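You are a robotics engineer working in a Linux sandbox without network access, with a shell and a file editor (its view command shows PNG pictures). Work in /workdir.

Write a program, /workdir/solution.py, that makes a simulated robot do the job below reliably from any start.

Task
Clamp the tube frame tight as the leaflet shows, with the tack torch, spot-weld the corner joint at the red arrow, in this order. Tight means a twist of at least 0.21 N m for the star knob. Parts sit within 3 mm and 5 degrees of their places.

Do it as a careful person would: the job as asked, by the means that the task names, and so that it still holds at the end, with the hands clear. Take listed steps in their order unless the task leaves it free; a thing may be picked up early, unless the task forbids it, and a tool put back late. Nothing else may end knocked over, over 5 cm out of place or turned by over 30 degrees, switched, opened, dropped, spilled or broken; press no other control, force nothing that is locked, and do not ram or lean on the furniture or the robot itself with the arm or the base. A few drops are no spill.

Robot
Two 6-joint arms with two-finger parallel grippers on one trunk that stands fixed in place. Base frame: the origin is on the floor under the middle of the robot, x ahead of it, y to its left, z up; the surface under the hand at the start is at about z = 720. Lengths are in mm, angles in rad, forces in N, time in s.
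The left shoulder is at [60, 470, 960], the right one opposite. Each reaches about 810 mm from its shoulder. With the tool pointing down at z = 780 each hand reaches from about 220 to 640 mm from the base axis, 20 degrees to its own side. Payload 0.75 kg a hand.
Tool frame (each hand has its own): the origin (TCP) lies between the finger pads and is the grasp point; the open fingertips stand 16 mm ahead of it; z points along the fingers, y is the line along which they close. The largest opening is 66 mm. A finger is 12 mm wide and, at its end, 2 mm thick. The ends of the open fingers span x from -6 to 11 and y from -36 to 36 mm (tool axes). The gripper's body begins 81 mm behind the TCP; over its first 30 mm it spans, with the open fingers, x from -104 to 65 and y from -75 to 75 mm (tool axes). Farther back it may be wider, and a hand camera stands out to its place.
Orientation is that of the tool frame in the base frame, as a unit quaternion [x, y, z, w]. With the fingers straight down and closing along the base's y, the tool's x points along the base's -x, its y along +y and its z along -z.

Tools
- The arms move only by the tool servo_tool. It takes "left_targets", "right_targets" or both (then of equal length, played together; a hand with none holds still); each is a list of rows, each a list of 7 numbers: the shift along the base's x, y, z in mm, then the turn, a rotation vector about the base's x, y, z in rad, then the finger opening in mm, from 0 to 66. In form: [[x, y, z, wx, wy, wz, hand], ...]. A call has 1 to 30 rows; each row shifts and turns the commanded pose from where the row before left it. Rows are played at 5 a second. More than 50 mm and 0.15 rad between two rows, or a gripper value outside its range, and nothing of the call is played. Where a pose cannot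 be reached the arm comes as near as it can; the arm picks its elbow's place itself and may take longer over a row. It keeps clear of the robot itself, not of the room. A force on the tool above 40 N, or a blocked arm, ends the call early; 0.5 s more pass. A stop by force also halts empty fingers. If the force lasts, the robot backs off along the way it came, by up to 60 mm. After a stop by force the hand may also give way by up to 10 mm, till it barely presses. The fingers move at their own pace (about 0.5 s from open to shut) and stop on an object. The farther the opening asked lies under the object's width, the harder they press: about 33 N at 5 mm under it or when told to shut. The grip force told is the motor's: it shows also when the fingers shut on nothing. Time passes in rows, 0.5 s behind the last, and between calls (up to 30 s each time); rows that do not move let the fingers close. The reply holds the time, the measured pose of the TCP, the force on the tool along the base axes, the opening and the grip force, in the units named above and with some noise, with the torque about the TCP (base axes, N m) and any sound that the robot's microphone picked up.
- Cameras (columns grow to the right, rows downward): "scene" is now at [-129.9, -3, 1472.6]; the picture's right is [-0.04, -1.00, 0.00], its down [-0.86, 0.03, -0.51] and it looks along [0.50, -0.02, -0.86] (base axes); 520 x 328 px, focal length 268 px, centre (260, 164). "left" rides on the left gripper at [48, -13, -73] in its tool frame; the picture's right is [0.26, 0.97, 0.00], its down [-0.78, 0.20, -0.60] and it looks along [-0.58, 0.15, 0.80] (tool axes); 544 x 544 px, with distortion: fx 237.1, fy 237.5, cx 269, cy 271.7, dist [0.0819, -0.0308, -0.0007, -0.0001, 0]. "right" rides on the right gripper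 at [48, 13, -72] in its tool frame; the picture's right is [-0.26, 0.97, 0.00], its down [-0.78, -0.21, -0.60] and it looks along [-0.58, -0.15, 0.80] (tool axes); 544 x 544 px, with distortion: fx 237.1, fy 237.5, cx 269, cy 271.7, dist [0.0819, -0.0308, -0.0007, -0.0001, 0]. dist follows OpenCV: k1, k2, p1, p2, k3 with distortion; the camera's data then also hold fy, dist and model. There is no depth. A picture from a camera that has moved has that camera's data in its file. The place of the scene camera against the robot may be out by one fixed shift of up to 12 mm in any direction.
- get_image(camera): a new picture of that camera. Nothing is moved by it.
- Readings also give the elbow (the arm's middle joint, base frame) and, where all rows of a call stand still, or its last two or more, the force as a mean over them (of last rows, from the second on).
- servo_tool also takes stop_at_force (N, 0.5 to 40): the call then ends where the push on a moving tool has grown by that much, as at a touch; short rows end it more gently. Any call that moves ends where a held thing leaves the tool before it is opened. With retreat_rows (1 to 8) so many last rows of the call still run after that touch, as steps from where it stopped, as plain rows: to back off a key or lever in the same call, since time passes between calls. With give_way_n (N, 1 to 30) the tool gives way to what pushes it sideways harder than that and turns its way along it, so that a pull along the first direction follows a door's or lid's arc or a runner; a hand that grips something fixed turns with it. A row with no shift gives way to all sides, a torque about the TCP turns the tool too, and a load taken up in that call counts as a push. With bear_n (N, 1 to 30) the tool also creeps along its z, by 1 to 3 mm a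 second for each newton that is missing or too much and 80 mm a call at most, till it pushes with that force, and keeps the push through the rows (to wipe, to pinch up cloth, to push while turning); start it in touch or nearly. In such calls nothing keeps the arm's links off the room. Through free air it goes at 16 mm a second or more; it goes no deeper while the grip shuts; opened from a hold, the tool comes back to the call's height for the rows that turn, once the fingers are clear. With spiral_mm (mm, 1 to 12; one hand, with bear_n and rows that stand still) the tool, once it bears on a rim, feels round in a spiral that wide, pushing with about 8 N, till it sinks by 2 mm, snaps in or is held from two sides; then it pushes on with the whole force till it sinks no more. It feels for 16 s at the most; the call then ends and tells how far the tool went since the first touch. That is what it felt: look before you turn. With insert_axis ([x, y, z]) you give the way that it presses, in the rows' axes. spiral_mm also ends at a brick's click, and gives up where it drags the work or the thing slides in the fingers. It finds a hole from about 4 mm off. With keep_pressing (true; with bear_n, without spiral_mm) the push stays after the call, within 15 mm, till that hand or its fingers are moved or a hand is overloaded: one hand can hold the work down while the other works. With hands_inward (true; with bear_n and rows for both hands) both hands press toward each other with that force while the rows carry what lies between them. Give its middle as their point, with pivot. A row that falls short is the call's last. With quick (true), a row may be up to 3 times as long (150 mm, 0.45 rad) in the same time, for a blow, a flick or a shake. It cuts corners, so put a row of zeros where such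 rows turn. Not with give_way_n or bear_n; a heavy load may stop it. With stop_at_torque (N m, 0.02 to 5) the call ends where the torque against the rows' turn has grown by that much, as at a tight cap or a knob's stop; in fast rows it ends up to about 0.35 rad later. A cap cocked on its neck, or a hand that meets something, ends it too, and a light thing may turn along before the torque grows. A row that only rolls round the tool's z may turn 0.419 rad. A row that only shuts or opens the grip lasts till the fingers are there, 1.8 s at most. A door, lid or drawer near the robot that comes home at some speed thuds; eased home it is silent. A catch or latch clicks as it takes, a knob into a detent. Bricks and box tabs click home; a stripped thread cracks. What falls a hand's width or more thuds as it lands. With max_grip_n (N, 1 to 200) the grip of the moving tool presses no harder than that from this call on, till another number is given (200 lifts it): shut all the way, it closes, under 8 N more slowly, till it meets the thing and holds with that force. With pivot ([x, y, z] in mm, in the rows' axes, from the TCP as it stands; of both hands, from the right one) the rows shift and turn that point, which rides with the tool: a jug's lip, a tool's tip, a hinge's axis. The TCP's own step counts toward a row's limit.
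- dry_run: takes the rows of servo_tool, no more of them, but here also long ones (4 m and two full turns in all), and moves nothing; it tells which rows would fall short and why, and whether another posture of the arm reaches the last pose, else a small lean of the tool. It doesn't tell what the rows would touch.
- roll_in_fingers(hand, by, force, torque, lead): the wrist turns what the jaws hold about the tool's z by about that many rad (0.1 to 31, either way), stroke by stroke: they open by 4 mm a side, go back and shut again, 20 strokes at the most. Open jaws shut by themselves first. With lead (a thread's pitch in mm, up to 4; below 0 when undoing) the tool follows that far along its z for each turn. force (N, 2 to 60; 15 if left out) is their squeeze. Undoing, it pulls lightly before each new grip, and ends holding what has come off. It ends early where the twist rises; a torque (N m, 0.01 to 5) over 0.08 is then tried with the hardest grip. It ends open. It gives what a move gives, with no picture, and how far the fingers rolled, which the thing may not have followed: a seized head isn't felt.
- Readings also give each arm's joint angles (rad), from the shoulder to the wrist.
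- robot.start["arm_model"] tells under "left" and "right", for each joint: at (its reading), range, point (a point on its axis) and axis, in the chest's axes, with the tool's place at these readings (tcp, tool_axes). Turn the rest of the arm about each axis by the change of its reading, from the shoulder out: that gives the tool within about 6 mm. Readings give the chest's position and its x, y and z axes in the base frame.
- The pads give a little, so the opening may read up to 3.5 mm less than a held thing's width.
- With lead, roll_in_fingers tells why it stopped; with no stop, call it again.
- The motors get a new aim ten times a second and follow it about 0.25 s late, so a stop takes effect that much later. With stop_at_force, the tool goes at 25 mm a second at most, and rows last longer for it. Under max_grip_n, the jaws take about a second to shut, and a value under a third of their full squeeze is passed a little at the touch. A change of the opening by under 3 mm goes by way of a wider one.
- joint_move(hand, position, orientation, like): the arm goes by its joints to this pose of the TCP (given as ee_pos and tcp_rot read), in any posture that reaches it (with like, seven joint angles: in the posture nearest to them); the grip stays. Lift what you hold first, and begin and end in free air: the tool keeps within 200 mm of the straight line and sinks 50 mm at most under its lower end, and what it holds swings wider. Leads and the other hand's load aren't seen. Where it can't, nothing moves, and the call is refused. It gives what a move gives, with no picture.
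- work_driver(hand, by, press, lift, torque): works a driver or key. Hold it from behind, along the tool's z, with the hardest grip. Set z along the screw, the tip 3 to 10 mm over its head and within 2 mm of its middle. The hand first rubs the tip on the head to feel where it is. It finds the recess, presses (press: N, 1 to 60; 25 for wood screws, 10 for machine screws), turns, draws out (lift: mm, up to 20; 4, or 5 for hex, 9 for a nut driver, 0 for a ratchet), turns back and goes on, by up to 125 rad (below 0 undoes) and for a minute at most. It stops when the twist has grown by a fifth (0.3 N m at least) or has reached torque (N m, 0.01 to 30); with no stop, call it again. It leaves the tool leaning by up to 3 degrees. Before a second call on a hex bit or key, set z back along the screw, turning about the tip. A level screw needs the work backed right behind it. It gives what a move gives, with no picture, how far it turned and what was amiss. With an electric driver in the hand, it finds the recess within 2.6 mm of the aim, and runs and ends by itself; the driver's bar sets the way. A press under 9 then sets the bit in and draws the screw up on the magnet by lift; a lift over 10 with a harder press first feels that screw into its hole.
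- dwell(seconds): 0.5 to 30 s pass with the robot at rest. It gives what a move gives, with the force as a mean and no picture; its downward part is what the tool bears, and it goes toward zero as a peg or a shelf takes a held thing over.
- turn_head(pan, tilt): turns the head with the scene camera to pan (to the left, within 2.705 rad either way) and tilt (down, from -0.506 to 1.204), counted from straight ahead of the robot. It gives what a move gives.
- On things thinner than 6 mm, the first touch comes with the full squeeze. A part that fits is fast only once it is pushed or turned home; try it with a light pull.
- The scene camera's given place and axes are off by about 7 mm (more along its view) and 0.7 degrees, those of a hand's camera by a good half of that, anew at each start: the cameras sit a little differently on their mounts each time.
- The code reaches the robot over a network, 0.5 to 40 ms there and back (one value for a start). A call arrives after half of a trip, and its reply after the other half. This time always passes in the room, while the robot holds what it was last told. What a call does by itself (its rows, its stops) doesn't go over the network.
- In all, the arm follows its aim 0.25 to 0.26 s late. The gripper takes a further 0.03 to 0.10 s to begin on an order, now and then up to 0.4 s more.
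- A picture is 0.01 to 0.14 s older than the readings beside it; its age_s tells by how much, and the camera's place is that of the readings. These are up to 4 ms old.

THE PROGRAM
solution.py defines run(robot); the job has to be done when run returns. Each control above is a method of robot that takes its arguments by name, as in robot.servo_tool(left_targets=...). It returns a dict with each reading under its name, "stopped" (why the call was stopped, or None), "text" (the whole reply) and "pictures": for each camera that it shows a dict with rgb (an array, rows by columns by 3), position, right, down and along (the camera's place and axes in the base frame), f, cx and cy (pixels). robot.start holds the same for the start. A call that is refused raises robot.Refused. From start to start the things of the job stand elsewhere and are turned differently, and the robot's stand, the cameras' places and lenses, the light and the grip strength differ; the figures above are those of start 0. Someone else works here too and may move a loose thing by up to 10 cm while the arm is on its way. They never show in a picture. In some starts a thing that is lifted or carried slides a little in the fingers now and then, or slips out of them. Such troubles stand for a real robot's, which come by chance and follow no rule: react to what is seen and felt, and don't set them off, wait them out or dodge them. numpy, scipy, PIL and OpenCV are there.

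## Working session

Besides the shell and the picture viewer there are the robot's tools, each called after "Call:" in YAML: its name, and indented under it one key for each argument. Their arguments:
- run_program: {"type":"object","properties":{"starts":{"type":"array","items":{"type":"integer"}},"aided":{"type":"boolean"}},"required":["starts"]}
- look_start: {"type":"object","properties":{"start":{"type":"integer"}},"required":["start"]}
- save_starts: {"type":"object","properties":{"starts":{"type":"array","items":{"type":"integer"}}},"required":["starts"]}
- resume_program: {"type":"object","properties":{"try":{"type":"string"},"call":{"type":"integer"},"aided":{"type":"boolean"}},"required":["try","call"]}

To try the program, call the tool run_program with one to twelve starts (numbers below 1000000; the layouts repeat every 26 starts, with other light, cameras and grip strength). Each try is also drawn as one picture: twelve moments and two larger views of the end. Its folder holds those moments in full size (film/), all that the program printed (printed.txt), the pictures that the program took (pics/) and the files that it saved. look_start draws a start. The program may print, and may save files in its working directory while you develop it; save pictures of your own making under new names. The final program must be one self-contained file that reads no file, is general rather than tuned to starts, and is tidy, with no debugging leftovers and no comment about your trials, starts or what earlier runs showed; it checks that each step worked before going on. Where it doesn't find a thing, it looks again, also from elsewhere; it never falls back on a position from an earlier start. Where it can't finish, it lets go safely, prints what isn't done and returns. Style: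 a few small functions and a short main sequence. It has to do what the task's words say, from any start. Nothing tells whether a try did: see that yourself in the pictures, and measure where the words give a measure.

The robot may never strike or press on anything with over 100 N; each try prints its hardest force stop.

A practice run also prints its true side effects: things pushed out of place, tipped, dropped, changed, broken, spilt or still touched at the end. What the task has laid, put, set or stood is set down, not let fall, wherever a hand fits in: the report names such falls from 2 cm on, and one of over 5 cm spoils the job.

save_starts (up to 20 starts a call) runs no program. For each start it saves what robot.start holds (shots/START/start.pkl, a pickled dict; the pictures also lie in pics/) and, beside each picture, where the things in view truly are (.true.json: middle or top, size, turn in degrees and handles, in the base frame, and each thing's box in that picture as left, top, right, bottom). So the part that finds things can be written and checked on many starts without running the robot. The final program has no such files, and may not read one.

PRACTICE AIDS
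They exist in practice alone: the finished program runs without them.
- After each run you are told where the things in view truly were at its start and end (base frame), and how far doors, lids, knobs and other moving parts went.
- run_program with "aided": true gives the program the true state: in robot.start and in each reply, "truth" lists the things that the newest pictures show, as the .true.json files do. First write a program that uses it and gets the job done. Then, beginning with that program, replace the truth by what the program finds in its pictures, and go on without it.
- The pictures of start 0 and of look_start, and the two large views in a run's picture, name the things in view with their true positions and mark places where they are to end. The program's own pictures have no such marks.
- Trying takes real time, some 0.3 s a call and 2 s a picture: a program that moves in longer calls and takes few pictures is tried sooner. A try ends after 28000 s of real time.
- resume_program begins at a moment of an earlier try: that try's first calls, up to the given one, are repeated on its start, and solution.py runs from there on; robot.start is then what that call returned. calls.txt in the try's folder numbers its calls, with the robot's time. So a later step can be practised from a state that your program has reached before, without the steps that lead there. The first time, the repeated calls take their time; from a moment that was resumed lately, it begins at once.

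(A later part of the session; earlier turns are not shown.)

```bash
cd /workdir && ls -la . src runs tmp | head -100 && cat build.py && cat src/a_geometry.py src/b_vision.py
```

```text
.:
total 100
drwxr-xr-x  9 agent agent  4096 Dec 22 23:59 .
drwxr-xr-x 22 root  root   4096 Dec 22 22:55 ..
drwxr-xr-x  2 agent agent  4096 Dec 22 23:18 __pycache__
-rw-r--r--  1 agent agent   452 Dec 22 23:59 build.py
-rw-r--r--  1 agent agent  5130 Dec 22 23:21 jigfit.py
-rw-r--r--  1 agent agent  1515 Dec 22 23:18 kin.py
-rw-r--r--  1 agent agent 20302 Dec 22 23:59 lib.py
-rw-r--r--  1 agent agent   805 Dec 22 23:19 mont.py
drwxr-xr-x  2 agent agent  4096 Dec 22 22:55 pics
drwxr-xr-x  7 agent agent  4096 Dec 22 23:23 runs
drwxr-xr-x 28 agent agent  4096 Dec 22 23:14 shots
-rw-r--r--  1 agent agent 20302 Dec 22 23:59 solution.py
drwxr-xr-x  2 agent agent  4096 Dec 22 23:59 src
drwxr-xr-x  3 agent agent  4096 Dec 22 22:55 start0
drwxr-xr-x  2 agent agent  4096 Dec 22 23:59 tmp
-rw-r--r--  1 agent agent  2024 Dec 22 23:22 vis.py

runs:
total 28
drwxr-xr-x 7 agent agent 4096 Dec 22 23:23 .
drwxr-xr-x 9 agent agent 4096 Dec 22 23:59 ..
drwxr-xr-x 3 agent agent 4096 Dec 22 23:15 003_start16
drwxr-xr-x 4 agent agent 4096 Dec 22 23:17 004_start0
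drwxr-xr-x 4 agent agent 4096 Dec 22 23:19 005_start0
drwxr-xr-x 4 agent agent 4096 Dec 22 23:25 006_start0
drwxr-xr-x 4 agent agent 4096 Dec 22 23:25 006_start26

src:
total 32
drwxr-xr-x 2 agent agent  4096 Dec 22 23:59 .
drwxr-xr-x 9 agent agent  4096 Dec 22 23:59 ..
-rw-r--r-- 1 agent agent  2149 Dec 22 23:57 a_geometry.py
-rw-r--r-- 1 agent agent 10357 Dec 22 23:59 b_vision.py
-rw-r--r-- 1 agent agent  7796 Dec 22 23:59 c_arm.py

tmp:
total 524128
drwxr-xr-x 2 agent agent      4096 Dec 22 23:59 .
drwxr-xr-x 9 agent agent      4096 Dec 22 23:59 ..
-rw-r--r-- 1 agent agent   1866587 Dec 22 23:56 a.png
-rw-r--r-- 1 agent agent   2117524 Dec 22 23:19 b.png
-rw-r--r-- 1 agent agent   2105180 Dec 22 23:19 c.png
-rw-r--r-- 1 agent agent       898 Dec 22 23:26 cal1.py
-rw-r--r-- 1 agent agent      2052 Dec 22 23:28 cal2.py
-rw-r--r-- 1 agent agent      1818 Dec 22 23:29 cal3.py
-rw-r--r-- 1 agent agent       771 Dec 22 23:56 fing.py
-rw-r--r-- 1 agent agent       621 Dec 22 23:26 fr.py
-rw-r--r-- 1 agent agent      1665 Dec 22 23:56 fr2.py
-rw-r--r-- 1 agent agent       493 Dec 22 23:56 fr3.py
-rw-r--r-- 1 agent agent  22198464 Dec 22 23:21 jigviews.pkl
-rw-r--r-- 1 agent agent      4575 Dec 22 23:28 o0.txt
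-rw-r--r-- 1 agent agent      4486 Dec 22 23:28 o26.txt
-rw-r--r-- 1 agent agent       938 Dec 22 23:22 ov.py
-rw-r--r-- 1 agent agent      1029 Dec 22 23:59 t1.py
-rw-r--r-- 1 agent agent 254196592 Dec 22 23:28 views_006_start0.pkl
-rw-r--r-- 1 agent agent 254146220 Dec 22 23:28 views_006_start26.pkl
import sys,glob,re
final='--final' in sys.argv
extra=[a for a in sys.argv[1:] if not a.startswith('--')]
src=''.join(open(f).read() for f in sorted(glob.glob('/workdir/src/*.py')))
if final: src=''.join(l for l in src.splitlines(True) if '#DBG' not in l)
open('/workdir/lib.py','w').write(src)
for e in extra: src+='\n\n'+open(e).read()
compile(src,'solution.py','exec')
open('/workdir/solution.py','w').write(src)
print(len(src.splitlines()),'lines')
"""Builds the tube frame in its jig, clamps it and tacks the marked corner.

Lengths are in mm. The world frame is the jig's: its origin is the middle of the
plate's top, x points away from the robot, y to the left and z up. Each arm is
calibrated against the jig's blue blocks through its own hand camera.
"""
import itertools

import cv2
import numpy as np
from scipy.optimize import least_squares
from scipy.spatial.transform import Rotation

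TABLE = -12.0
DEG = np.pi / 180
DOWN = np.diag([-1.0, 1.0, -1.0, 1.0])


class Failed(Exception):
    """A step that could not be done."""


# ---------------------------------------------------------------- poses

def shift(x=0.0, y=0.0, z=0.0):
    pose = np.eye(4)
    pose[:3, 3] = x, y, z
    return pose


def twist(v):
    """Pose of a shift v[:3] and a rotation vector v[3:]; also of a stack of them."""
    v = np.array(v, float)
    pose = np.zeros(v.shape[:-1] + (4, 4))
    pose[..., :3, :3] = Rotation.from_rotvec(v[..., 3:]).as_matrix()
    pose[..., :3, 3] = v[..., :3]
    pose[..., 3, 3] = 1
    return pose


def untwist(pose):
    return np.r_[pose[:3, 3], Rotation.from_matrix(pose[:3, :3]).as_rotvec()]


def turn(axis, angle):
    pose, i, j = np.eye(4), (axis + 1) % 3, (axis + 2) % 3
    pose[i, i] = pose[j, j] = np.cos(angle)
    pose[j, i], pose[i, j] = np.sin(angle), -np.sin(angle)
    return pose


def rx(angle):
    return turn(0, angle)


def ry(angle):
    return turn(1, angle)


def rz(angle):
    return turn(2, angle)


def flat(x, y, z, yaw=0.0):
    return shift(x, y, z) @ rz(yaw)


def apply(pose, points):
    """Points carried by a pose; a stack of poses gives a stack of point sets."""
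    moved = np.asarray(points, float) @ np.swapaxes(pose[..., :3, :3], -1, -2)
    return moved + (pose[:3, 3] if pose.ndim == 2 else pose[:, None, :3, 3])


def yaw_of(pose):
    return np.arctan2(pose[1, 0], pose[0, 0])


def wrap(angle, period=2 * np.pi):
    return (angle + period / 2) % period - period / 2


def grid(*axes):
    return np.stack(np.meshgrid(*axes, indexing="ij"), -1).reshape(-1, len(axes)).astype(float)


inv, norm = np.linalg.inv, np.linalg.norm


# ---------------------------------------------------------------- pictures

class Picture:
    """A picture with its lens. `read` is the camera's pose as the robot reads it,
    `pose` the best estimate of it in the world, `hidden` what the fingers cover."""

    def __init__(self, data):
        self.rgb = data["rgb"].astype(np.float32)
        self.grey = self.rgb.mean(2)
        self.read = shift(*data["position"])
        self.read[:3, :3] = Rotation.from_matrix(np.array([data[k] for k in ("right", "down", "along")]).T).as_matrix()
        self.focal = np.array([data["f"], data.get("fy", data["f"])])
        self.centre = np.array([data["cx"], data["cy"]])
        self.lens = data.get("dist", np.zeros(5))
        self.pose = self.read
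        self.hidden = np.zeros(self.grey.shape, np.float32)

    def distort(self, xy):
        k1, k2, p1, p2, k3 = self.lens
        x, y = xy[..., 0], xy[..., 1]
        r2 = np.minimum(x * x + y * y, 3.0)
        gain = 1 + r2 * (k1 + r2 * (k2 + r2 * k3))
        return np.stack([x * gain + 2 * p1 * x * y + p2 * (r2 + 2 * x * x),
                         y * gain + p1 * (r2 + 2 * y * y) + 2 * p2 * x * y], -1)

    def pixels(self, points):
        """Pixels of points given in the camera's frame."""
        xy = np.clip(points[..., :2] / np.maximum(points[..., 2:], 0.1), -4, 4)
        return self.distort(xy) * self.focal + self.centre

    def project(self, points):
        return self.pixels(apply(inv(self.pose), points))

    def rays(self, pixels):
        """World directions in which pixels look."""
        xy = seen = (np.asarray(pixels, float) - self.centre) / self.focal
        for _ in range(10):
            xy = xy + seen - self.distort(xy)
        rays = np.concatenate([xy, np.ones_like(xy[..., :1])], -1) @ self.pose[:3, :3].T
        return rays / norm(rays, axis=-1, keepdims=True)

    def on_plane(self, pixels, z):
        rays = self.rays(pixels)
        return self.pose[:3, 3] + rays * (z - self.pose[2, 3]) / np.minimum(rays[..., 2:], -1e-3)

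    def shows(self, pixels):
        return sample(self.hidden, pixels, outside=1.0) < 0.01

    def blueness(self):
        red, _, blue = cv2.split(cv2.GaussianBlur(self.rgb, (0, 0), 0.6))
        return (blue - red) / (blue + red + 12)


def sample(image, pixels, outside=0.0):
    """Values of an image at any array of pixels."""
    at = np.asarray(pixels, np.float32).reshape(-1, 2)
    padded = np.resize(at, (len(at) // 1000 + 1, 1000, 2)) if len(at) else np.zeros((1, 1, 2), np.float32)
    values = cv2.remap(image, padded, None, cv2.INTER_LINEAR, borderValue=(outside,) * 3)
    return values.reshape(-1, *image.shape[2:])[:len(at)].reshape(np.shape(pixels)[:-1] + image.shape[2:])


def blobs(mask, least):
    """Pixel coordinates of each connected patch of at least that many pixels."""
    count, labels, stats, _ = cv2.connectedComponentsWithStats(mask.astype(np.uint8), connectivity=4)
    return [np.argwhere(labels == i)[:, ::-1] for i in range(1, count) if stats[i, cv2.CC_STAT_AREA] >= least]


def outline(corners, spacing, margin=1.5):
    """Samples along a level, counter-clockwise polygon: point, direction, outward normal."""
    corners, rows = np.array(corners, float), []
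    for a, b in zip(corners, np.roll(corners, -1, 0)):
        length = norm(b - a)
        along = (b - a) / length
        for s in np.linspace(margin, length - margin, max(int(length / spacing) + 1, 8 if length > 18 else 3)):
            rows.append([a + s * along, along, np.cross(along, [0, 0, 1])])
    return np.array(rows)


def rectangle(x0, x1, y0, y1, z):
    return [(x0, y0, z), (x1, y0, z), (x1, y1, z), (x0, y1, z)]


def edge_pixels(pic, view, edges):
    """Pixels and outward pixel normals of edge samples; `view` is their frame seen from the camera."""
    at = pic.pixels(apply(view, edges[:, 0]))
    along = pic.pixels(apply(view, edges[:, 0] + 0.1 * edges[:, 1])) - at
    out = pic.pixels(apply(view, edges[:, 0] + 0.1 * edges[:, 2])) - at
    normal = along[..., ::-1] * [1, -1] / (norm(along, axis=-1, keepdims=True) + 1e-9)
    return at, normal * np.sign((normal * out).sum(-1, keepdims=True))


def find_steps(field, at, normal, reach):
    """Place and height of the field's best rise within `reach` pixels along each normal."""
    offsets = np.arange(-reach - 1, reach + 1.01, 0.25)
    profile = sample(field, at[:, None] + offsets[:, None] * normal[:, None])
    rise, offsets = profile[:, 6:] - profile[:, :-6], offsets[3:-3]
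    best = np.argmax((rise * (1 - 0.4 * (offsets / reach) ** 2))[:, 1:-1], 1) + 1
    near = abs(np.arange(len(offsets)) - best[:, None]) <= 6
    height = (rise * near).max(1)
    weight = np.maximum(rise - 0.6 * height[:, None], 0) * near + 1e-9 * near
    return at + ((weight * offsets).sum(1) / weight.sum(1))[:, None] * normal, height


def solve(errors, x, sigma, scale):
    """Robust least squares with a prior of zero +- sigma; gives the solution and its spread."""
    for _ in range(5):
        error = errors(x)
        slope = np.stack([(errors(x + 0.001 * step) - error) / 0.001 for step in np.diag(sigma)], 1)
        weighted = slope.T / (scale ** 2 + error ** 2) / 4
        spread = inv(weighted @ slope + np.eye(len(x)))
        x = x - sigma * (spread @ (weighted @ error + x / sigma))
    return x, spread * np.outer(sigma, sigma)


def behind(eye, points, boxes):
    """Which points are covered from `eye` by one of the boxes (pose, half size)."""
    covered = np.zeros(len(points), bool)
    for pose, half in boxes:
        start = apply(inv(pose), eye)
        ray = apply(inv(pose), points) - start + 1e-9
        a, b = (-half - start) / ray, (half - start) / ray
        enter, leave = np.minimum(a, b).max(1), np.maximum(a, b).min(1)
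        covered |= (enter < leave) & (leave > 0) & (enter < 1 - 2.5 / norm(ray, axis=1))
    return covered


# ---------------------------------------------------------------- the jig

BLOCK_TOP, BLOCK_WALL, CHAMFER = 7.8, 5.5, 2.3
BLOCKS = [(x0, x1, y - 39.65, y + 39.65)
          for x0, x1 in ((-79.65, -45.35), (-24.65, 24.65), (45.35, 79.65)) for y in (-100, 0, 100)]
BLOCKS += [(*sorted((sx * x0, sx * x1)), *sorted((sy * y0, sy * y1))) for sx in (-1, 1) for sy in (-1, 1)
           for x0, x1, y0, y1 in ((100.35, 113.45, 60.4, 119.6), (60.3, 99.6, 160.35, 173.5))]
BLOCK_CENTRES = np.array([((x0 + x1) / 2, (y0 + y1) / 2, BLOCK_WALL) for x0, x1, y0, y1 in BLOCKS])
BLOCK_AREAS = np.array([(x1 - x0 + 3) * (y1 - y0 + 3) for x0, x1, y0, y1 in BLOCKS])


def block_edges():
    """Samples on the blocks' level edges: point, direction, and the normals of both faces."""
    up, rows = np.array([0, 0, 1.0]), []
    for x0, x1, y0, y1 in BLOCKS:
        for z, inset, faces in ((0, 0, (-9, 0)), (BLOCK_WALL, 0, (0, 1)), (BLOCK_TOP, CHAMFER, (1, 9))):
            for point, along, out in outline(rectangle(x0 + inset, x1 - inset, y0 + inset, y1 - inset, z), 5, 2.5):
                a, b = (np.sign(k) * up if abs(k) > 1 else out + k * up for k in faces)
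                rows.append([point, along, a + b, a, b])
    return np.array(rows)


BLOCK_EDGES = block_edges()


def match_blocks(pic, sigma):
    """Moves the picture's pose so that its blue patches fall on the blocks, if enough of them do."""
    patches = [p for p in blobs(pic.blueness() > 0.12, 12) if pic.shows(p + [[[3, 3]], [[-3, -3]]]).all()]
    shapes = [cv2.minAreaRect(pic.on_plane(p, BLOCK_WALL)[:, :2].astype(np.float32)) for p in patches]
    if len(shapes) < 6:
        return False
    centres, areas = np.array([(*s[0], BLOCK_WALL) for s in shapes]), np.array([np.prod(s[1]) + 1 for s in shapes])
    alike = abs(np.log(areas[:, None] / BLOCK_AREAS)) < 0.75
    pixels = pic.project(centres)

    def pairs(points, limit):
        gaps = np.where(alike, norm(points[:, None] - BLOCK_CENTRES, axis=2), 1e3)
        return gaps.argmin(1), np.maximum(1 - (gaps.min(1) / limit) ** 2, 0)

    guesses = [shift(*BLOCK_CENTRES[j]) @ rz(yaw) @ shift(*-centres[i])
               for i, j in np.argwhere(alike) for yaw in np.arange(-24, 25, 4) * DEG]
    if not guesses:
        return False
    pic.pose = max(guesses, key=lambda guess: pairs(apply(guess, centres), 24)[1].sum()) @ pic.pose
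    for limit in (24, 15, 10):
        block, good = pairs(pic.on_plane(pixels, BLOCK_WALL), limit)
        if (good > 0).sum() < 6:
            return False
        points, targets, start = BLOCK_CENTRES[block[good > 0]], pixels[good > 0], pic.pose
        x, _ = solve(lambda x: (pic.pixels(apply(inv(start @ twist(x)), points)) - targets).ravel(),
                     np.zeros(6), sigma, 1.0)
        pic.pose = start @ twist(x)
    return True


def track_jig(pic, sigma, boxes=(), reaches=(8, 4, 2)):
    """Refines the picture's pose on the blocks' outlines. Gives its spread, or None if they don't fit."""
    start, x, blue = pic.pose, np.zeros(6), pic.blueness()
    if (blue > 0.15).sum() < 100:
        return None
    field = pic.rgb[..., 0] - pic.rgb[..., 2] * np.median((pic.rgb[..., 0] / (pic.rgb[..., 2] + 1))[blue > 0.15])
    eye = start[:3, 3]
    facing = np.einsum("nfk,nk->nf", BLOCK_EDGES[:, 3:], eye - BLOCK_EDGES[:, 0]) > 0
    edges = BLOCK_EDGES[facing[:, 0] != facing[:, 1]]
    blocks = [(shift(*c[:2], 0), np.array([(x1 - x0) / 2 - 1, (y1 - y0) / 2 - 1, BLOCK_WALL + 1]))
              for c, (x0, x1, y0, y1) in zip(BLOCK_CENTRES, BLOCKS)]
    edges = edges[~behind(eye, edges[:, 0], [*((pose, half + 1) for pose, half in boxes), *blocks])]
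    for reach in reaches:
        at, normal = edge_pixels(pic, inv(start @ twist(x)), edges)
        found, height = find_steps(field, at, normal, reach)
        shown = pic.shows(at + 3 * normal) & pic.shows(at - 3 * normal)
        use = shown & (height > 5) & (sample(blue, found - 2 * normal) > 0.1) & (sample(blue, found + 2 * normal) < 0.06)
        if use.sum() < 30:
            return None

        def errors(x):
            return ((pic.pixels(apply(inv(start @ twist(x)), edges[use, 0])) - found[use]) * normal[use]).sum(1)

        x, spread = solve(errors, x, sigma, reach / 6)
    share = (abs(errors(x)) < 0.7).sum() / shown.sum()
    pic.info = (int(shown.sum()), int(use.sum()), round(share, 2), round(float(np.median(abs(errors(x)))), 2))  #DBG
    if share < 0.35:
        return None
    pic.pose = start @ twist(x)
    return spread
```

```bash
cd /workdir && cat src/c_arm.py && cat vis.py mont.py && cat shots/0/pics/000_scene.true.json | head -c 6000
```

```text
# ---------------------------------------------------------------- arms

UPPER_ARM, BEND, FOREARM, HAND = 305.85, 0.196, 300.0, 199.8
REACH = 596.0
UNKNOWN = np.array([15, 15, 15, 0.06, 0.06, 0.06])
CALIBRATION_PRIOR = np.array([15] * 3 + [0.02] * 3 + [0.04] * 6 + [4] * 3 + [0.007] * 3)


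def pose_in(reply, side):
    pose = shift(*reply[side + "_ee_pos"])
    pose[:3, :3] = Rotation.from_quat(reply[side + "_tcp_rot"]).as_matrix()
    return pose


def wrist_of(pose):
    return pose[:3, 3] - HAND * pose[:3, 2]


class Arm:
    """One arm. Its joints stick within a band about their aim, which every move makes up for;
    its true pose differs from the read one by a model that is fitted to views of the jig."""

    def __init__(self, robot, side):
        self.robot, self.side, self.sign = robot, side, -1 if side == "left" else 1
        self.shoulder = np.add(robot.start["arm_model"][side]["point"][1], robot.start["chest position"])
        self.base, self.offsets = np.eye(4), np.zeros(6)
        self.mount = self.read_mount = self.nominal_mount()
        self.band = np.array([2.5, 20, 7, 2.5, 4.5, 3]) / 1000
        self.sag = np.array([0, -28, -3, 0, 0, 0]) / 1000
        self.grip, self.views = 66.0, []
        self.note(robot.start)
        self.aim, self.way = self.forward(self.q + self.sag), np.zeros(6)

    def nominal_mount(self):
        right, along = np.array([-0.2564 * self.sign, 0.9666, 0]), np.array([-0.5769, -0.153 * self.sign, 0.8024])
        mount = shift(48.3, 13 * self.sign, -71.8)
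        mount[:3, :3] = Rotation.from_matrix(np.array([right, np.cross(along, right), along]).T).as_matrix()
        return mount

    def forward(self, q):
        """The tool's pose in the robot's frame as these joint readings tell it."""
        s = self.sign
        return (shift(*self.shoulder) @ rz(s * q[0]) @ ry(q[1] + BEND) @ shift(z=UPPER_ARM) @ ry(q[2] - BEND)
                @ shift(z=FOREARM) @ rz(s * q[3]) @ ry(q[4]) @ rz(s * q[5]) @ shift(z=HAND))

    def backward(self, pose):
        w = wrist_of(pose) - self.shoulder
        fold = np.arccos(np.clip((w @ w - UPPER_ARM ** 2 - FOREARM ** 2) / (2 * UPPER_ARM * FOREARM), -1, 0.99))
        lean = np.arctan2(norm(w[:2]), w[2]) - np.arctan2(FOREARM * np.sin(fold), UPPER_ARM + FOREARM * np.cos(fold))
        heading = np.arctan2(w[1], w[0])
        m = ry(-lean - fold) @ rz(-heading) @ pose
        return np.array([self.sign * heading, lean - BEND, fold + BEND, self.sign * np.arctan2(m[1, 2], m[0, 2]),
                         np.arccos(np.clip(m[2, 2], -1, 1)), self.sign * np.arctan2(m[2, 1], -m[2, 0])])

    def pose_at(self, q):
        return self.base @ self.forward(q + self.offsets)

    def joints_for(self, pose):
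        return self.backward(inv(self.base) @ pose) - self.offsets

    @property
    def pose(self):
        return self.pose_at(self.q)

    @property
    def root(self):
        return apply(self.base, self.shoulder)

    def reaches(self, pose, spare=0.0):
        if not 250 < norm(wrist_of(pose) - self.root) < REACH - spare:
            return False
        q = self.joints_for(pose)
        return q[2] > 0.42 and abs(q[3]) < 1.5 and 0.25 < q[4] < 2.1 and abs(q[5]) < 2.95

    def note(self, reply):
        self.reply, self.width = reply, reply[self.side + "_grip_width"]
        self.q = self.backward(pose_in(reply, self.side))

    def row_to(self, q, grip):
        aim = self.forward(q + self.sag + self.band * self.way)
        row = [*(aim[:3, 3] - self.aim[:3, 3]), *untwist(aim @ inv(self.aim))[3:], grip]
        self.aim = aim
        return row

    def play(self, joints, grip=None, rest=0, **options):
        """Goes through rows of joint values. Gives why it was stopped, or None."""
        self.grip = grip = self.grip if grip is None else grip
        rows, last = [], self.q
        for q in joints:
            way = np.where(abs(q - last) > 1e-4, np.sign(q - last), self.way)
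            if not rows or way[1] != self.way[1]:
                self.way = way
                rows.append(self.row_to(last, grip))
            self.way, last = way, q
            row = np.array(self.row_to(q, grip))
            parts = int(max(norm(row[:3]) / 48, norm(row[3:6]) / 0.145)) + 1
            rows += [[*row[:6] / parts, grip]] * parts
        rows += [[0] * 6 + [grip]] * rest
        for first in range(0, len(rows), 30):
            targets = [[float(v) for v in row] for row in rows[first:first + 30]]
            self.note(self.robot.servo_tool(**{self.side + "_targets": targets}, **options))
            if self.reply["stopped"] or "out of reach" in self.reply["text"]:
                self.aim, self.way = self.forward(self.q + self.sag), np.zeros(6)
                return self.reply["stopped"] or "out of reach"
        return None

    def path(self, start, goal, pace):
        """Poses between two poses: the wrist goes straight, the hand keeps its lean while it turns."""
        change = Rotation.from_matrix(goal[:3, :3] @ start[:3, :3].T).as_quat()
        dq = self.joints_for(goal) - self.joints_for(start)
        rough = self.sign * (dq[0] - dq[5])
        yaw = rough + wrap(2 * np.arctan2(change[2], change[3]) - rough)
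        lean = untwist(rz(-yaw) @ goal @ inv(start))[3:]
        size = max(norm(wrist_of(goal) - wrist_of(start)), norm(goal[:3, 3] - start[:3, 3]),
                   280 * abs(yaw), 280 * norm(lean))
        poses = []
        for u in np.linspace(0, 1, int(size / pace) + 2)[1:]:
            pose = rz(u * yaw) @ twist([0, 0, 0, *u * lean]) @ start
            pose[:3, 3] = (1 - u) * wrist_of(start) + u * wrist_of(goal) + HAND * pose[:3, 2]
            poses.append(pose)
        return poses

    def go(self, *goals, pace=30.0, **options):
        """Moves through world poses at `pace` mm a row."""
        poses = [self.pose]
        for goal in goals:
            poses += self.path(poses[-1], goal, pace)
        return self.play([self.joints_for(pose) for pose in poses[1:]], **options)

    def look(self):
        pic = Picture(self.robot.get_image(camera=self.side)["pictures"][self.side])
        pic.joints = self.backward(pic.read @ inv(self.read_mount))
        pic.pose = self.pose_at(pic.joints) @ self.mount
        for side in (-1, 1):
            corners = pic.pixels(apply(inv(self.mount), finger_hull(side, self.width)))
            cv2.fillConvexPoly(pic.hidden, cv2.convexHull(corners.round().astype(np.int32)), 1.0)
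        pic.hidden = cv2.dilate(pic.hidden, np.ones((9, 9)) if len(self.views) > 5 else np.ones((31, 31)))
        return pic

    def fit(self, base):
        """Fits base, joint offsets and camera mount to the views of the jig so far."""
        def set_model(x):
            self.base, self.offsets = twist(x[:6]) @ base, x[6:12]
            self.mount = self.read_mount @ twist(x[12:])

        def errors(y):
            set_model(y * CALIBRATION_PRIOR)
            return np.concatenate([weight @ untwist(inv(pose) @ self.pose_at(q) @ self.mount)
                                   for q, pose, weight in self.views] + [y])

        solution = least_squares(errors, np.zeros(18), loss="soft_l1", f_scale=2.0)
        set_model(solution.x * CALIBRATION_PRIOR)
        self.params = solution.x * CALIBRATION_PRIOR  #DBG
        return norm(solution.fun[:-18].reshape(-1, 6), axis=1)

    def remember(self, pic, spread):
        noise = spread + np.diag([0.5] * 3 + [0.0018] * 3) ** 2
        self.views.append((pic.joints, pic.pose, np.linalg.cholesky(inv(noise)).T))


def finger_hull(side, width):
    """Corners of one finger in the tool's frame."""
    sections = ((16, -5, 7, 2), (-45, -10, 15, 40), (-70, -10, 15, 40))
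    return np.array([(x, side * (width / 2 + y), z) for z, x0, x1, thick in sections for x in (x0, x1) for y in (0, thick)])
from kin import *
import cv2
from scipy.ndimage import map_coordinates
def T(R=np.eye(3),p=(0,0,0)):
    M=np.eye(4);M[:3,:3]=R;M[:3,3]=p;return M
def inv(M): return T(M[:3,:3].T,-M[:3,:3].T@M[:3,3])
def app(M,X): return np.asarray(X)@M[:3,:3].T+M[:3,3]
def ex(v): return T(rv(v[3:]),v[:3])
def lg(M): return np.r_[M[:3,3],log(M[:3,:3])]
class Pic:
    def __init__(s,c):
        s.rgb=c['rgb']; s.img=c['rgb'].astype(np.float32)
        s.T=T(Rot.from_matrix(np.array([c['right'],c['down'],c['along']]).T).as_matrix(),c['position'])
        s.f=np.array([c['f'],c.get('fy',c['f'])]); s.c=np.array([c['cx'],c['cy']]); s.d=np.array(c.get('dist',np.zeros(5)))
    def dist(s,xy):
        x,y=xy[...,0],xy[...,1]; r2=np.minimum(x*x+y*y,3.); k1,k2,p1,p2,k3=s.d
        g=1+r2*(k1+r2*(k2+r2*k3))
        return np.stack([x*g+2*p1*x*y+p2*(r2+2*x*x),y*g+p1*(r2+2*y*y)+2*p2*x*y],-1)
    def px(s,Xc): return s.dist(Xc[...,:2]/np.maximum(Xc[...,2:],1.))*s.f+s.c
    def proj(s,X,Tc=None): return s.px(app(inv(s.T if Tc is None else Tc),X))
    def ray(s,uv):
        d=(np.asarray(uv,float)-s.c)/s.f; xy=d.copy()
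        for _ in range(12): xy=xy+d-s.dist(xy)
        return np.concatenate([xy,np.ones_like(xy[...,:1])],-1)
    def hit(s,uv,z,Tc=None):
        Tc=s.T if Tc is None else Tc
        d=s.ray(uv)@Tc[:3,:3].T; return Tc[:3,3]+d*((z-Tc[2,3])/d[...,2:])
    def sample(s,uv,img=None):
        img=s.img if img is None else img
        u=np.asarray(uv,np.float32); sh=u.shape[:-1]
        if img.ndim==2: return map_coordinates(img,[u[...,1],u[...,0]],order=1,mode='nearest')
        return np.stack([map_coordinates(img[...,k],[u[...,1],u[...,0]],order=1,mode='nearest') for k in range(3)],-1)
    def top(s,x0,x1,y0,y1,z,res=1.,Tc=None):
        X,Y=np.meshgrid(np.arange(x1,x0,-res),np.arange(y1,y0,-res),indexing='ij')
        uv=s.proj(np.stack([X,Y,X*0+z],-1),Tc).astype(np.float32)
        return cv2.remap(s.rgb,uv[...,0],uv[...,1],cv2.INTER_CUBIC)
def save(f,im): cv2.imwrite(f,np.ascontiguousarray(im[...,::-1]))
import sys,cv2,numpy as np,glob
def mont(files,cols=3,scale=1.0,out='/workdir/tmp/m.png',flip=True):
    ims=[]
    for f in files:
        im=cv2.imread(f)
        if flip and 'scene' not in f and 'film' not in f: im=im[::-1,::-1].copy()
        im=cv2.resize(im,None,fx=scale,fy=scale,interpolation=cv2.INTER_AREA if scale<1 else cv2.INTER_CUBIC)
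        cv2.putText(im,f.split('/')[-1],(4,14),0,.5,(0,255,255),1); ims.append(im)
    H=max(i.shape[0] for i in ims);W=max(i.shape[1] for i in ims)
    rows=(len(ims)+cols-1)//cols
    M=np.zeros((rows*H,cols*W,3),np.uint8)
    for k,i in enumerate(ims): M[k//cols*H:k//cols*H+i.shape[0],k%cols*W:k%cols*W+i.shape[1]]=i
    cv2.imwrite(out,M)
if __name__=='__main__':
    mont(sys.argv[4:],int(sys.argv[2]),float(sys.argv[3]),'/workdir/tmp/'+sys.argv[1])
{"time_s": 0.0, "things": [{"name": "long tube", "centre": [479.0, 152.0, 730.0], "size": [320.0, 20.0, 20.0], "yaw": 0.0, "tilt": 0, "foot_top_z": [720.0, 740.0], "box": [204, 86, 217, 161]}, {"name": "long tube", "centre": [469.0, 204.0, 730.0], "size": [320.0, 20.0, 20.0], "yaw": 4.0, "tilt": 0, "foot_top_z": [720.0, 740.0], "box": [192, 91, 200, 163]}, {"name": "cross tube", "centre": [406.0, 263.0, 730.0], "size": [159.0, 20.0, 20.0], "yaw": 4.0, "tilt": 0, "foot_top_z": [720.0, 740.0], "box": [172, 118, 182, 159]}, {"name": "cross tube", "centre": [585.0, 275.0, 730.0], "size": [159.0, 20.0, 20.0], "yaw": 0.0, "tilt": 0, "foot_top_z": [720.0, 740.0], "box": [174, 82, 185, 117]}, {"name": "cross tube", "centre": [447.0, 366.0, 730.0], "size": [159.0, 20.0, 20.0], "yaw": 3.0, "tilt": 0, "foot_top_z": [720.0, 740.0], "box": [142, 110, 155, 150]}, {"name": "cross tube", "centre": [662.0, 390.0, 730.0], "size": [159.0, 20.0, 20.0], "yaw": 83.0, "tilt": 0, "foot_top_z": [720.0, 740.0], "box": [131, 80, 174, 90]}, {"name": "short tube", "centre": [334.0, -269.0, 730.0], "size": [79.0, 20.0, 20.0], "yaw": 1.0, "tilt": 0, "foot_top_z": [720.0, 740.0], "box": [331, 140, 342, 164]}, {"name": "short tube", "centre": [342.0, -353.0, 730.0], "size": [79.0, 20.0, 20.0], "yaw": 107.0, "tilt": 0, "foot_top_z": [720.0, 740.0], "box": [348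, 142, 374, 156]}, {"name": "short tube", "centre": [473.0, -289.0, 730.0], "size": [79.0, 20.0, 20.0], "yaw": 14.0, "tilt": 0, "foot_top_z": [720.0, 740.0], "box": [328, 108, 343, 129]}, {"name": "short tube", "centre": [440.0, -355.0, 730.0], "size": [79.0, 20.0, 20.0], "yaw": 2.0, "tilt": 0, "foot_top_z": [720.0, 740.0], "box": [349, 115, 362, 136]}, {"name": "short tube", "centre": [663.0, -250.0, 730.0], "size": [79.0, 20.0, 20.0], "yaw": 25.0, "tilt": 0, "foot_top_z": [720.0, 740.0], "box": [309, 73, 325, 90]}, {"name": "short tube", "centre": [603.0, -348.0, 730.0], "size": [79.0, 20.0, 20.0], "yaw": -128.0, "tilt": 0, "foot_top_z": [720.0, 740.0], "box": [334, 84, 356, 100]}, {"name": "clamp bar", "centre": [435.0, 453.0, 725.0], "size": [320.0, 25.0, 10.0], "yaw": 15.0, "tilt": 0, "foot_top_z": [720.0, 730.0], "box": [118, 99, 130, 174]}, {"name": "star knob", "centre": [410.0, -424.0, 730.0], "size": [32.0, 32.0, 20.0], "yaw": -166.0, "tilt": 0, "foot_top_z": [720.0, 740.0], "box": [372, 127, 383, 136]}, {"name": "star knob", "centre": [384.0, -504.0, 730.0], "size": [32.0, 32.0, 20.0], "yaw": 120.0, "tilt": 0, "foot_top_z": [720.0, 740.0], "box": [397, 133, 408, 142]}, {"name": "tack torch", "centre": [497.0, -480.0, 800.0], "size": [267.0, 32.0, 81.0], "yaw": 180.0, "tilt": 0, "foot_top_z": [760.0, 841.0], "handles": [[525.0, -480.0, 823.0]], "box": [385, 65, 408, 138]}]}
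```

View /workdir/start0/pics/000_scene.png

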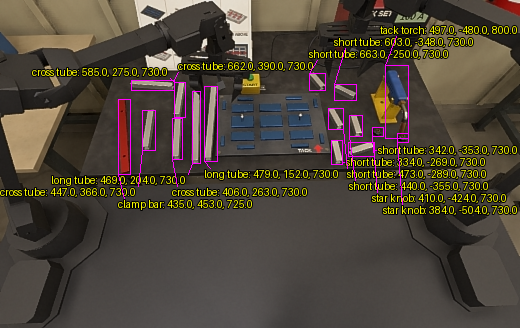

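```bash
cd /workdir && ls runs/004_start0/pics runs/005_start0/pics | head -80; cat tmp/t1.py; python3 -c "
import pickle
s=pickle.load(open('shots/0/start.pkl','rb'))
print(s.keys()); print(s['text'][:1500]); print(s['arm_model']['left'])
"
```

```text
runs/004_start0/pics:
000_left.json
000_left.png
000_right.json
000_right.png
000_scene.json
000_scene.png
003_scene.json
003_scene.png
005_left.json
005_left.png

runs/005_start0/pics:
000_left.json
000_left.png
000_right.json
000_right.png
000_scene.json
000_scene.png
002_left.json
002_left.png
005_left.json
005_left.png
007_left.json
007_left.png
009_left.json
009_left.png
012_left.json
012_left.png
016_left.json
016_left.png
019_right.json
019_right.png
022_right.json
022_right.png
024_right.json
024_right.png
026_right.json
026_right.png
029_right.json
029_right.png
031_right.json
031_right.png
034_right.json
034_right.png
036_right.json
036_right.png
040_right.json
040_right.png
044_right.json
044_right.png
048_right.json
048_right.png
050_right.json
050_right.png
import sys; sys.path.insert(0,'/workdir')
from lib import *
import pickle,time,json
np.set_printoptions(precision=2,suppress=True,linewidth=200)
class R: pass
for i in range(26):
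    s=pickle.load(open(f'shots/{i}/start.pkl','rb'))
    tt=[t for t in json.load(open(f'shots/{i}/pics/000_scene.true.json'))['things'] if t['name']=='tack torch'][0]['centre']
    t0=time.time()
    pic=Picture(s['pictures']['scene']); pic.pose=shift(z=-732)@pic.read
    sg=np.array([10,10,10,.012,.012,.012])
    ok=match_blocks(pic,sg); sp=track_jig(pic,sg,reaches=(3,2,1.5)) if ok else None
    J=pic.read@inv(pic.pose)
    print(i,ok,sp is not None,J[:3,3]-[tt[0]-32.5,tt[1]+420,732],untwist(J)[3:]/DEG,getattr(pic,'info',None),round(time.time()-t0,2),end=' | ')
    r=R(); r.start=s
    for h in ('left','right'):
        a=Arm(r,h); a.base=inv(J); r.get_image=lambda camera:s
        p=a.look(); p0=p.pose; ok=match_blocks(p,UNKNOWN); sp=track_jig(p,UNKNOWN) if ok else None
        print(h[0],ok,getattr(p,'info',None),end=' ')
    print()
dict_keys(['stopped', 'text', 't', 'left_ee_pos', 'left_tcp_rot', 'left_ft_force', 'left_ft_torque', 'left_grip_width', 'left_gripper_force', 'left_joint angles', 'left_elbow', 'right_ee_pos', 'right_tcp_rot', 'right_ft_force', 'right_ft_torque', 'right_grip_width', 'right_gripper_force', 'right_joint angles', 'right_elbow', 'chest position', 'chest axes', 'head pan, tilt', 'pictures', 'arm_model'])
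t: 0.0
left_ee_pos: [343.7, 82.3, 987.6]
left_tcp_rot: [0.0, 1.0, 0.005, -0.004]
left_ft_force: [0.2, -0.1, -0.2]
left_ft_torque: [-0.03, 0.03, 0.0]
left_grip_width: 65.9
left_gripper_force: 0.1
left_joint angles: [0.939, 0.449, 0.0, 1.18, 0.002, 1.529, 0.937]
left_elbow: [168.9, 322.1, 1204.1]
right_ee_pos: [358.9, -214.8, 1046.0]
right_tcp_rot: [-0.001, 1.0, -0.004, -0.003]
right_ft_force: [0.8, -0.7, 0.1]
right_ft_torque: [-0.05, -0.02, 0.0]
right_grip_width: 65.9
right_gripper_force: 0.1
right_joint angles: [0.707, 0.12, 0.0, 1.466, -0.002, 1.564, 0.705]
right_elbow: [131.9, -407.9, 1250.9]
chest position: [-0.0, -0.0, 960.0]
chest axes: [[1.0, 0.0, 0.0], [0.0, 1.0, 0.0], [0.0, 0.0, 1.0]]
head pan, tilt: [-0.038, 1.042]
{'at': [0.93864, 0.44907, 0.0, 1.17932, 0.0014, 1.52821, 0.93707], 'range': [[-3.05433, 3.05433], [-1.81514, 1.22173], [0.0, 0.0], [0.03491, 3.10669], [-3.05433, 3.05433], [-1.8326, 2.19911], [-3.05433, 3.05433]], 'point': [[60.0, 470.0, -48.0], [60.0, 470.0, 0.0], [60.0, 470.0, 0.0], [168.7, 321.7, 244.4], [286.6, 160.6, 232.9], [345.6, 80.1, 227.2], [344.6, 81.2, 122.4]], 'axis': [[0.0, 0.0, -1.0], [0.8067, 0.5909, 0.0], [0.0, 0.0, 0.0], [0.8067, 0.5909, 0.0], [-0.59, 0.8054, 0.0575], [0.8067, 0.591, -0.0014], [0.0099, -0.0112, 0.9999]], 'slides': [False, False, False, False, False, False, False], 'tcp': [343.7, 82.3, 27.4], 'tool_axes': [[-1.0, 0.0006, 0.0091], [0.0007, 0.9999, 0.0112], [-0.0091, 0.0112, -0.9999]]}
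```

```bash
cd /workdir && rm -f tmp/a.png tmp/b.png && python3 mont.py a.png 3 0.9 runs/005_start0/pics/0{02,07,12,16}_left.png runs/005_start0/pics/0{22,26,29,34,40}_right.png && ls tmp/a.png
```

```text
tmp/a.png
```

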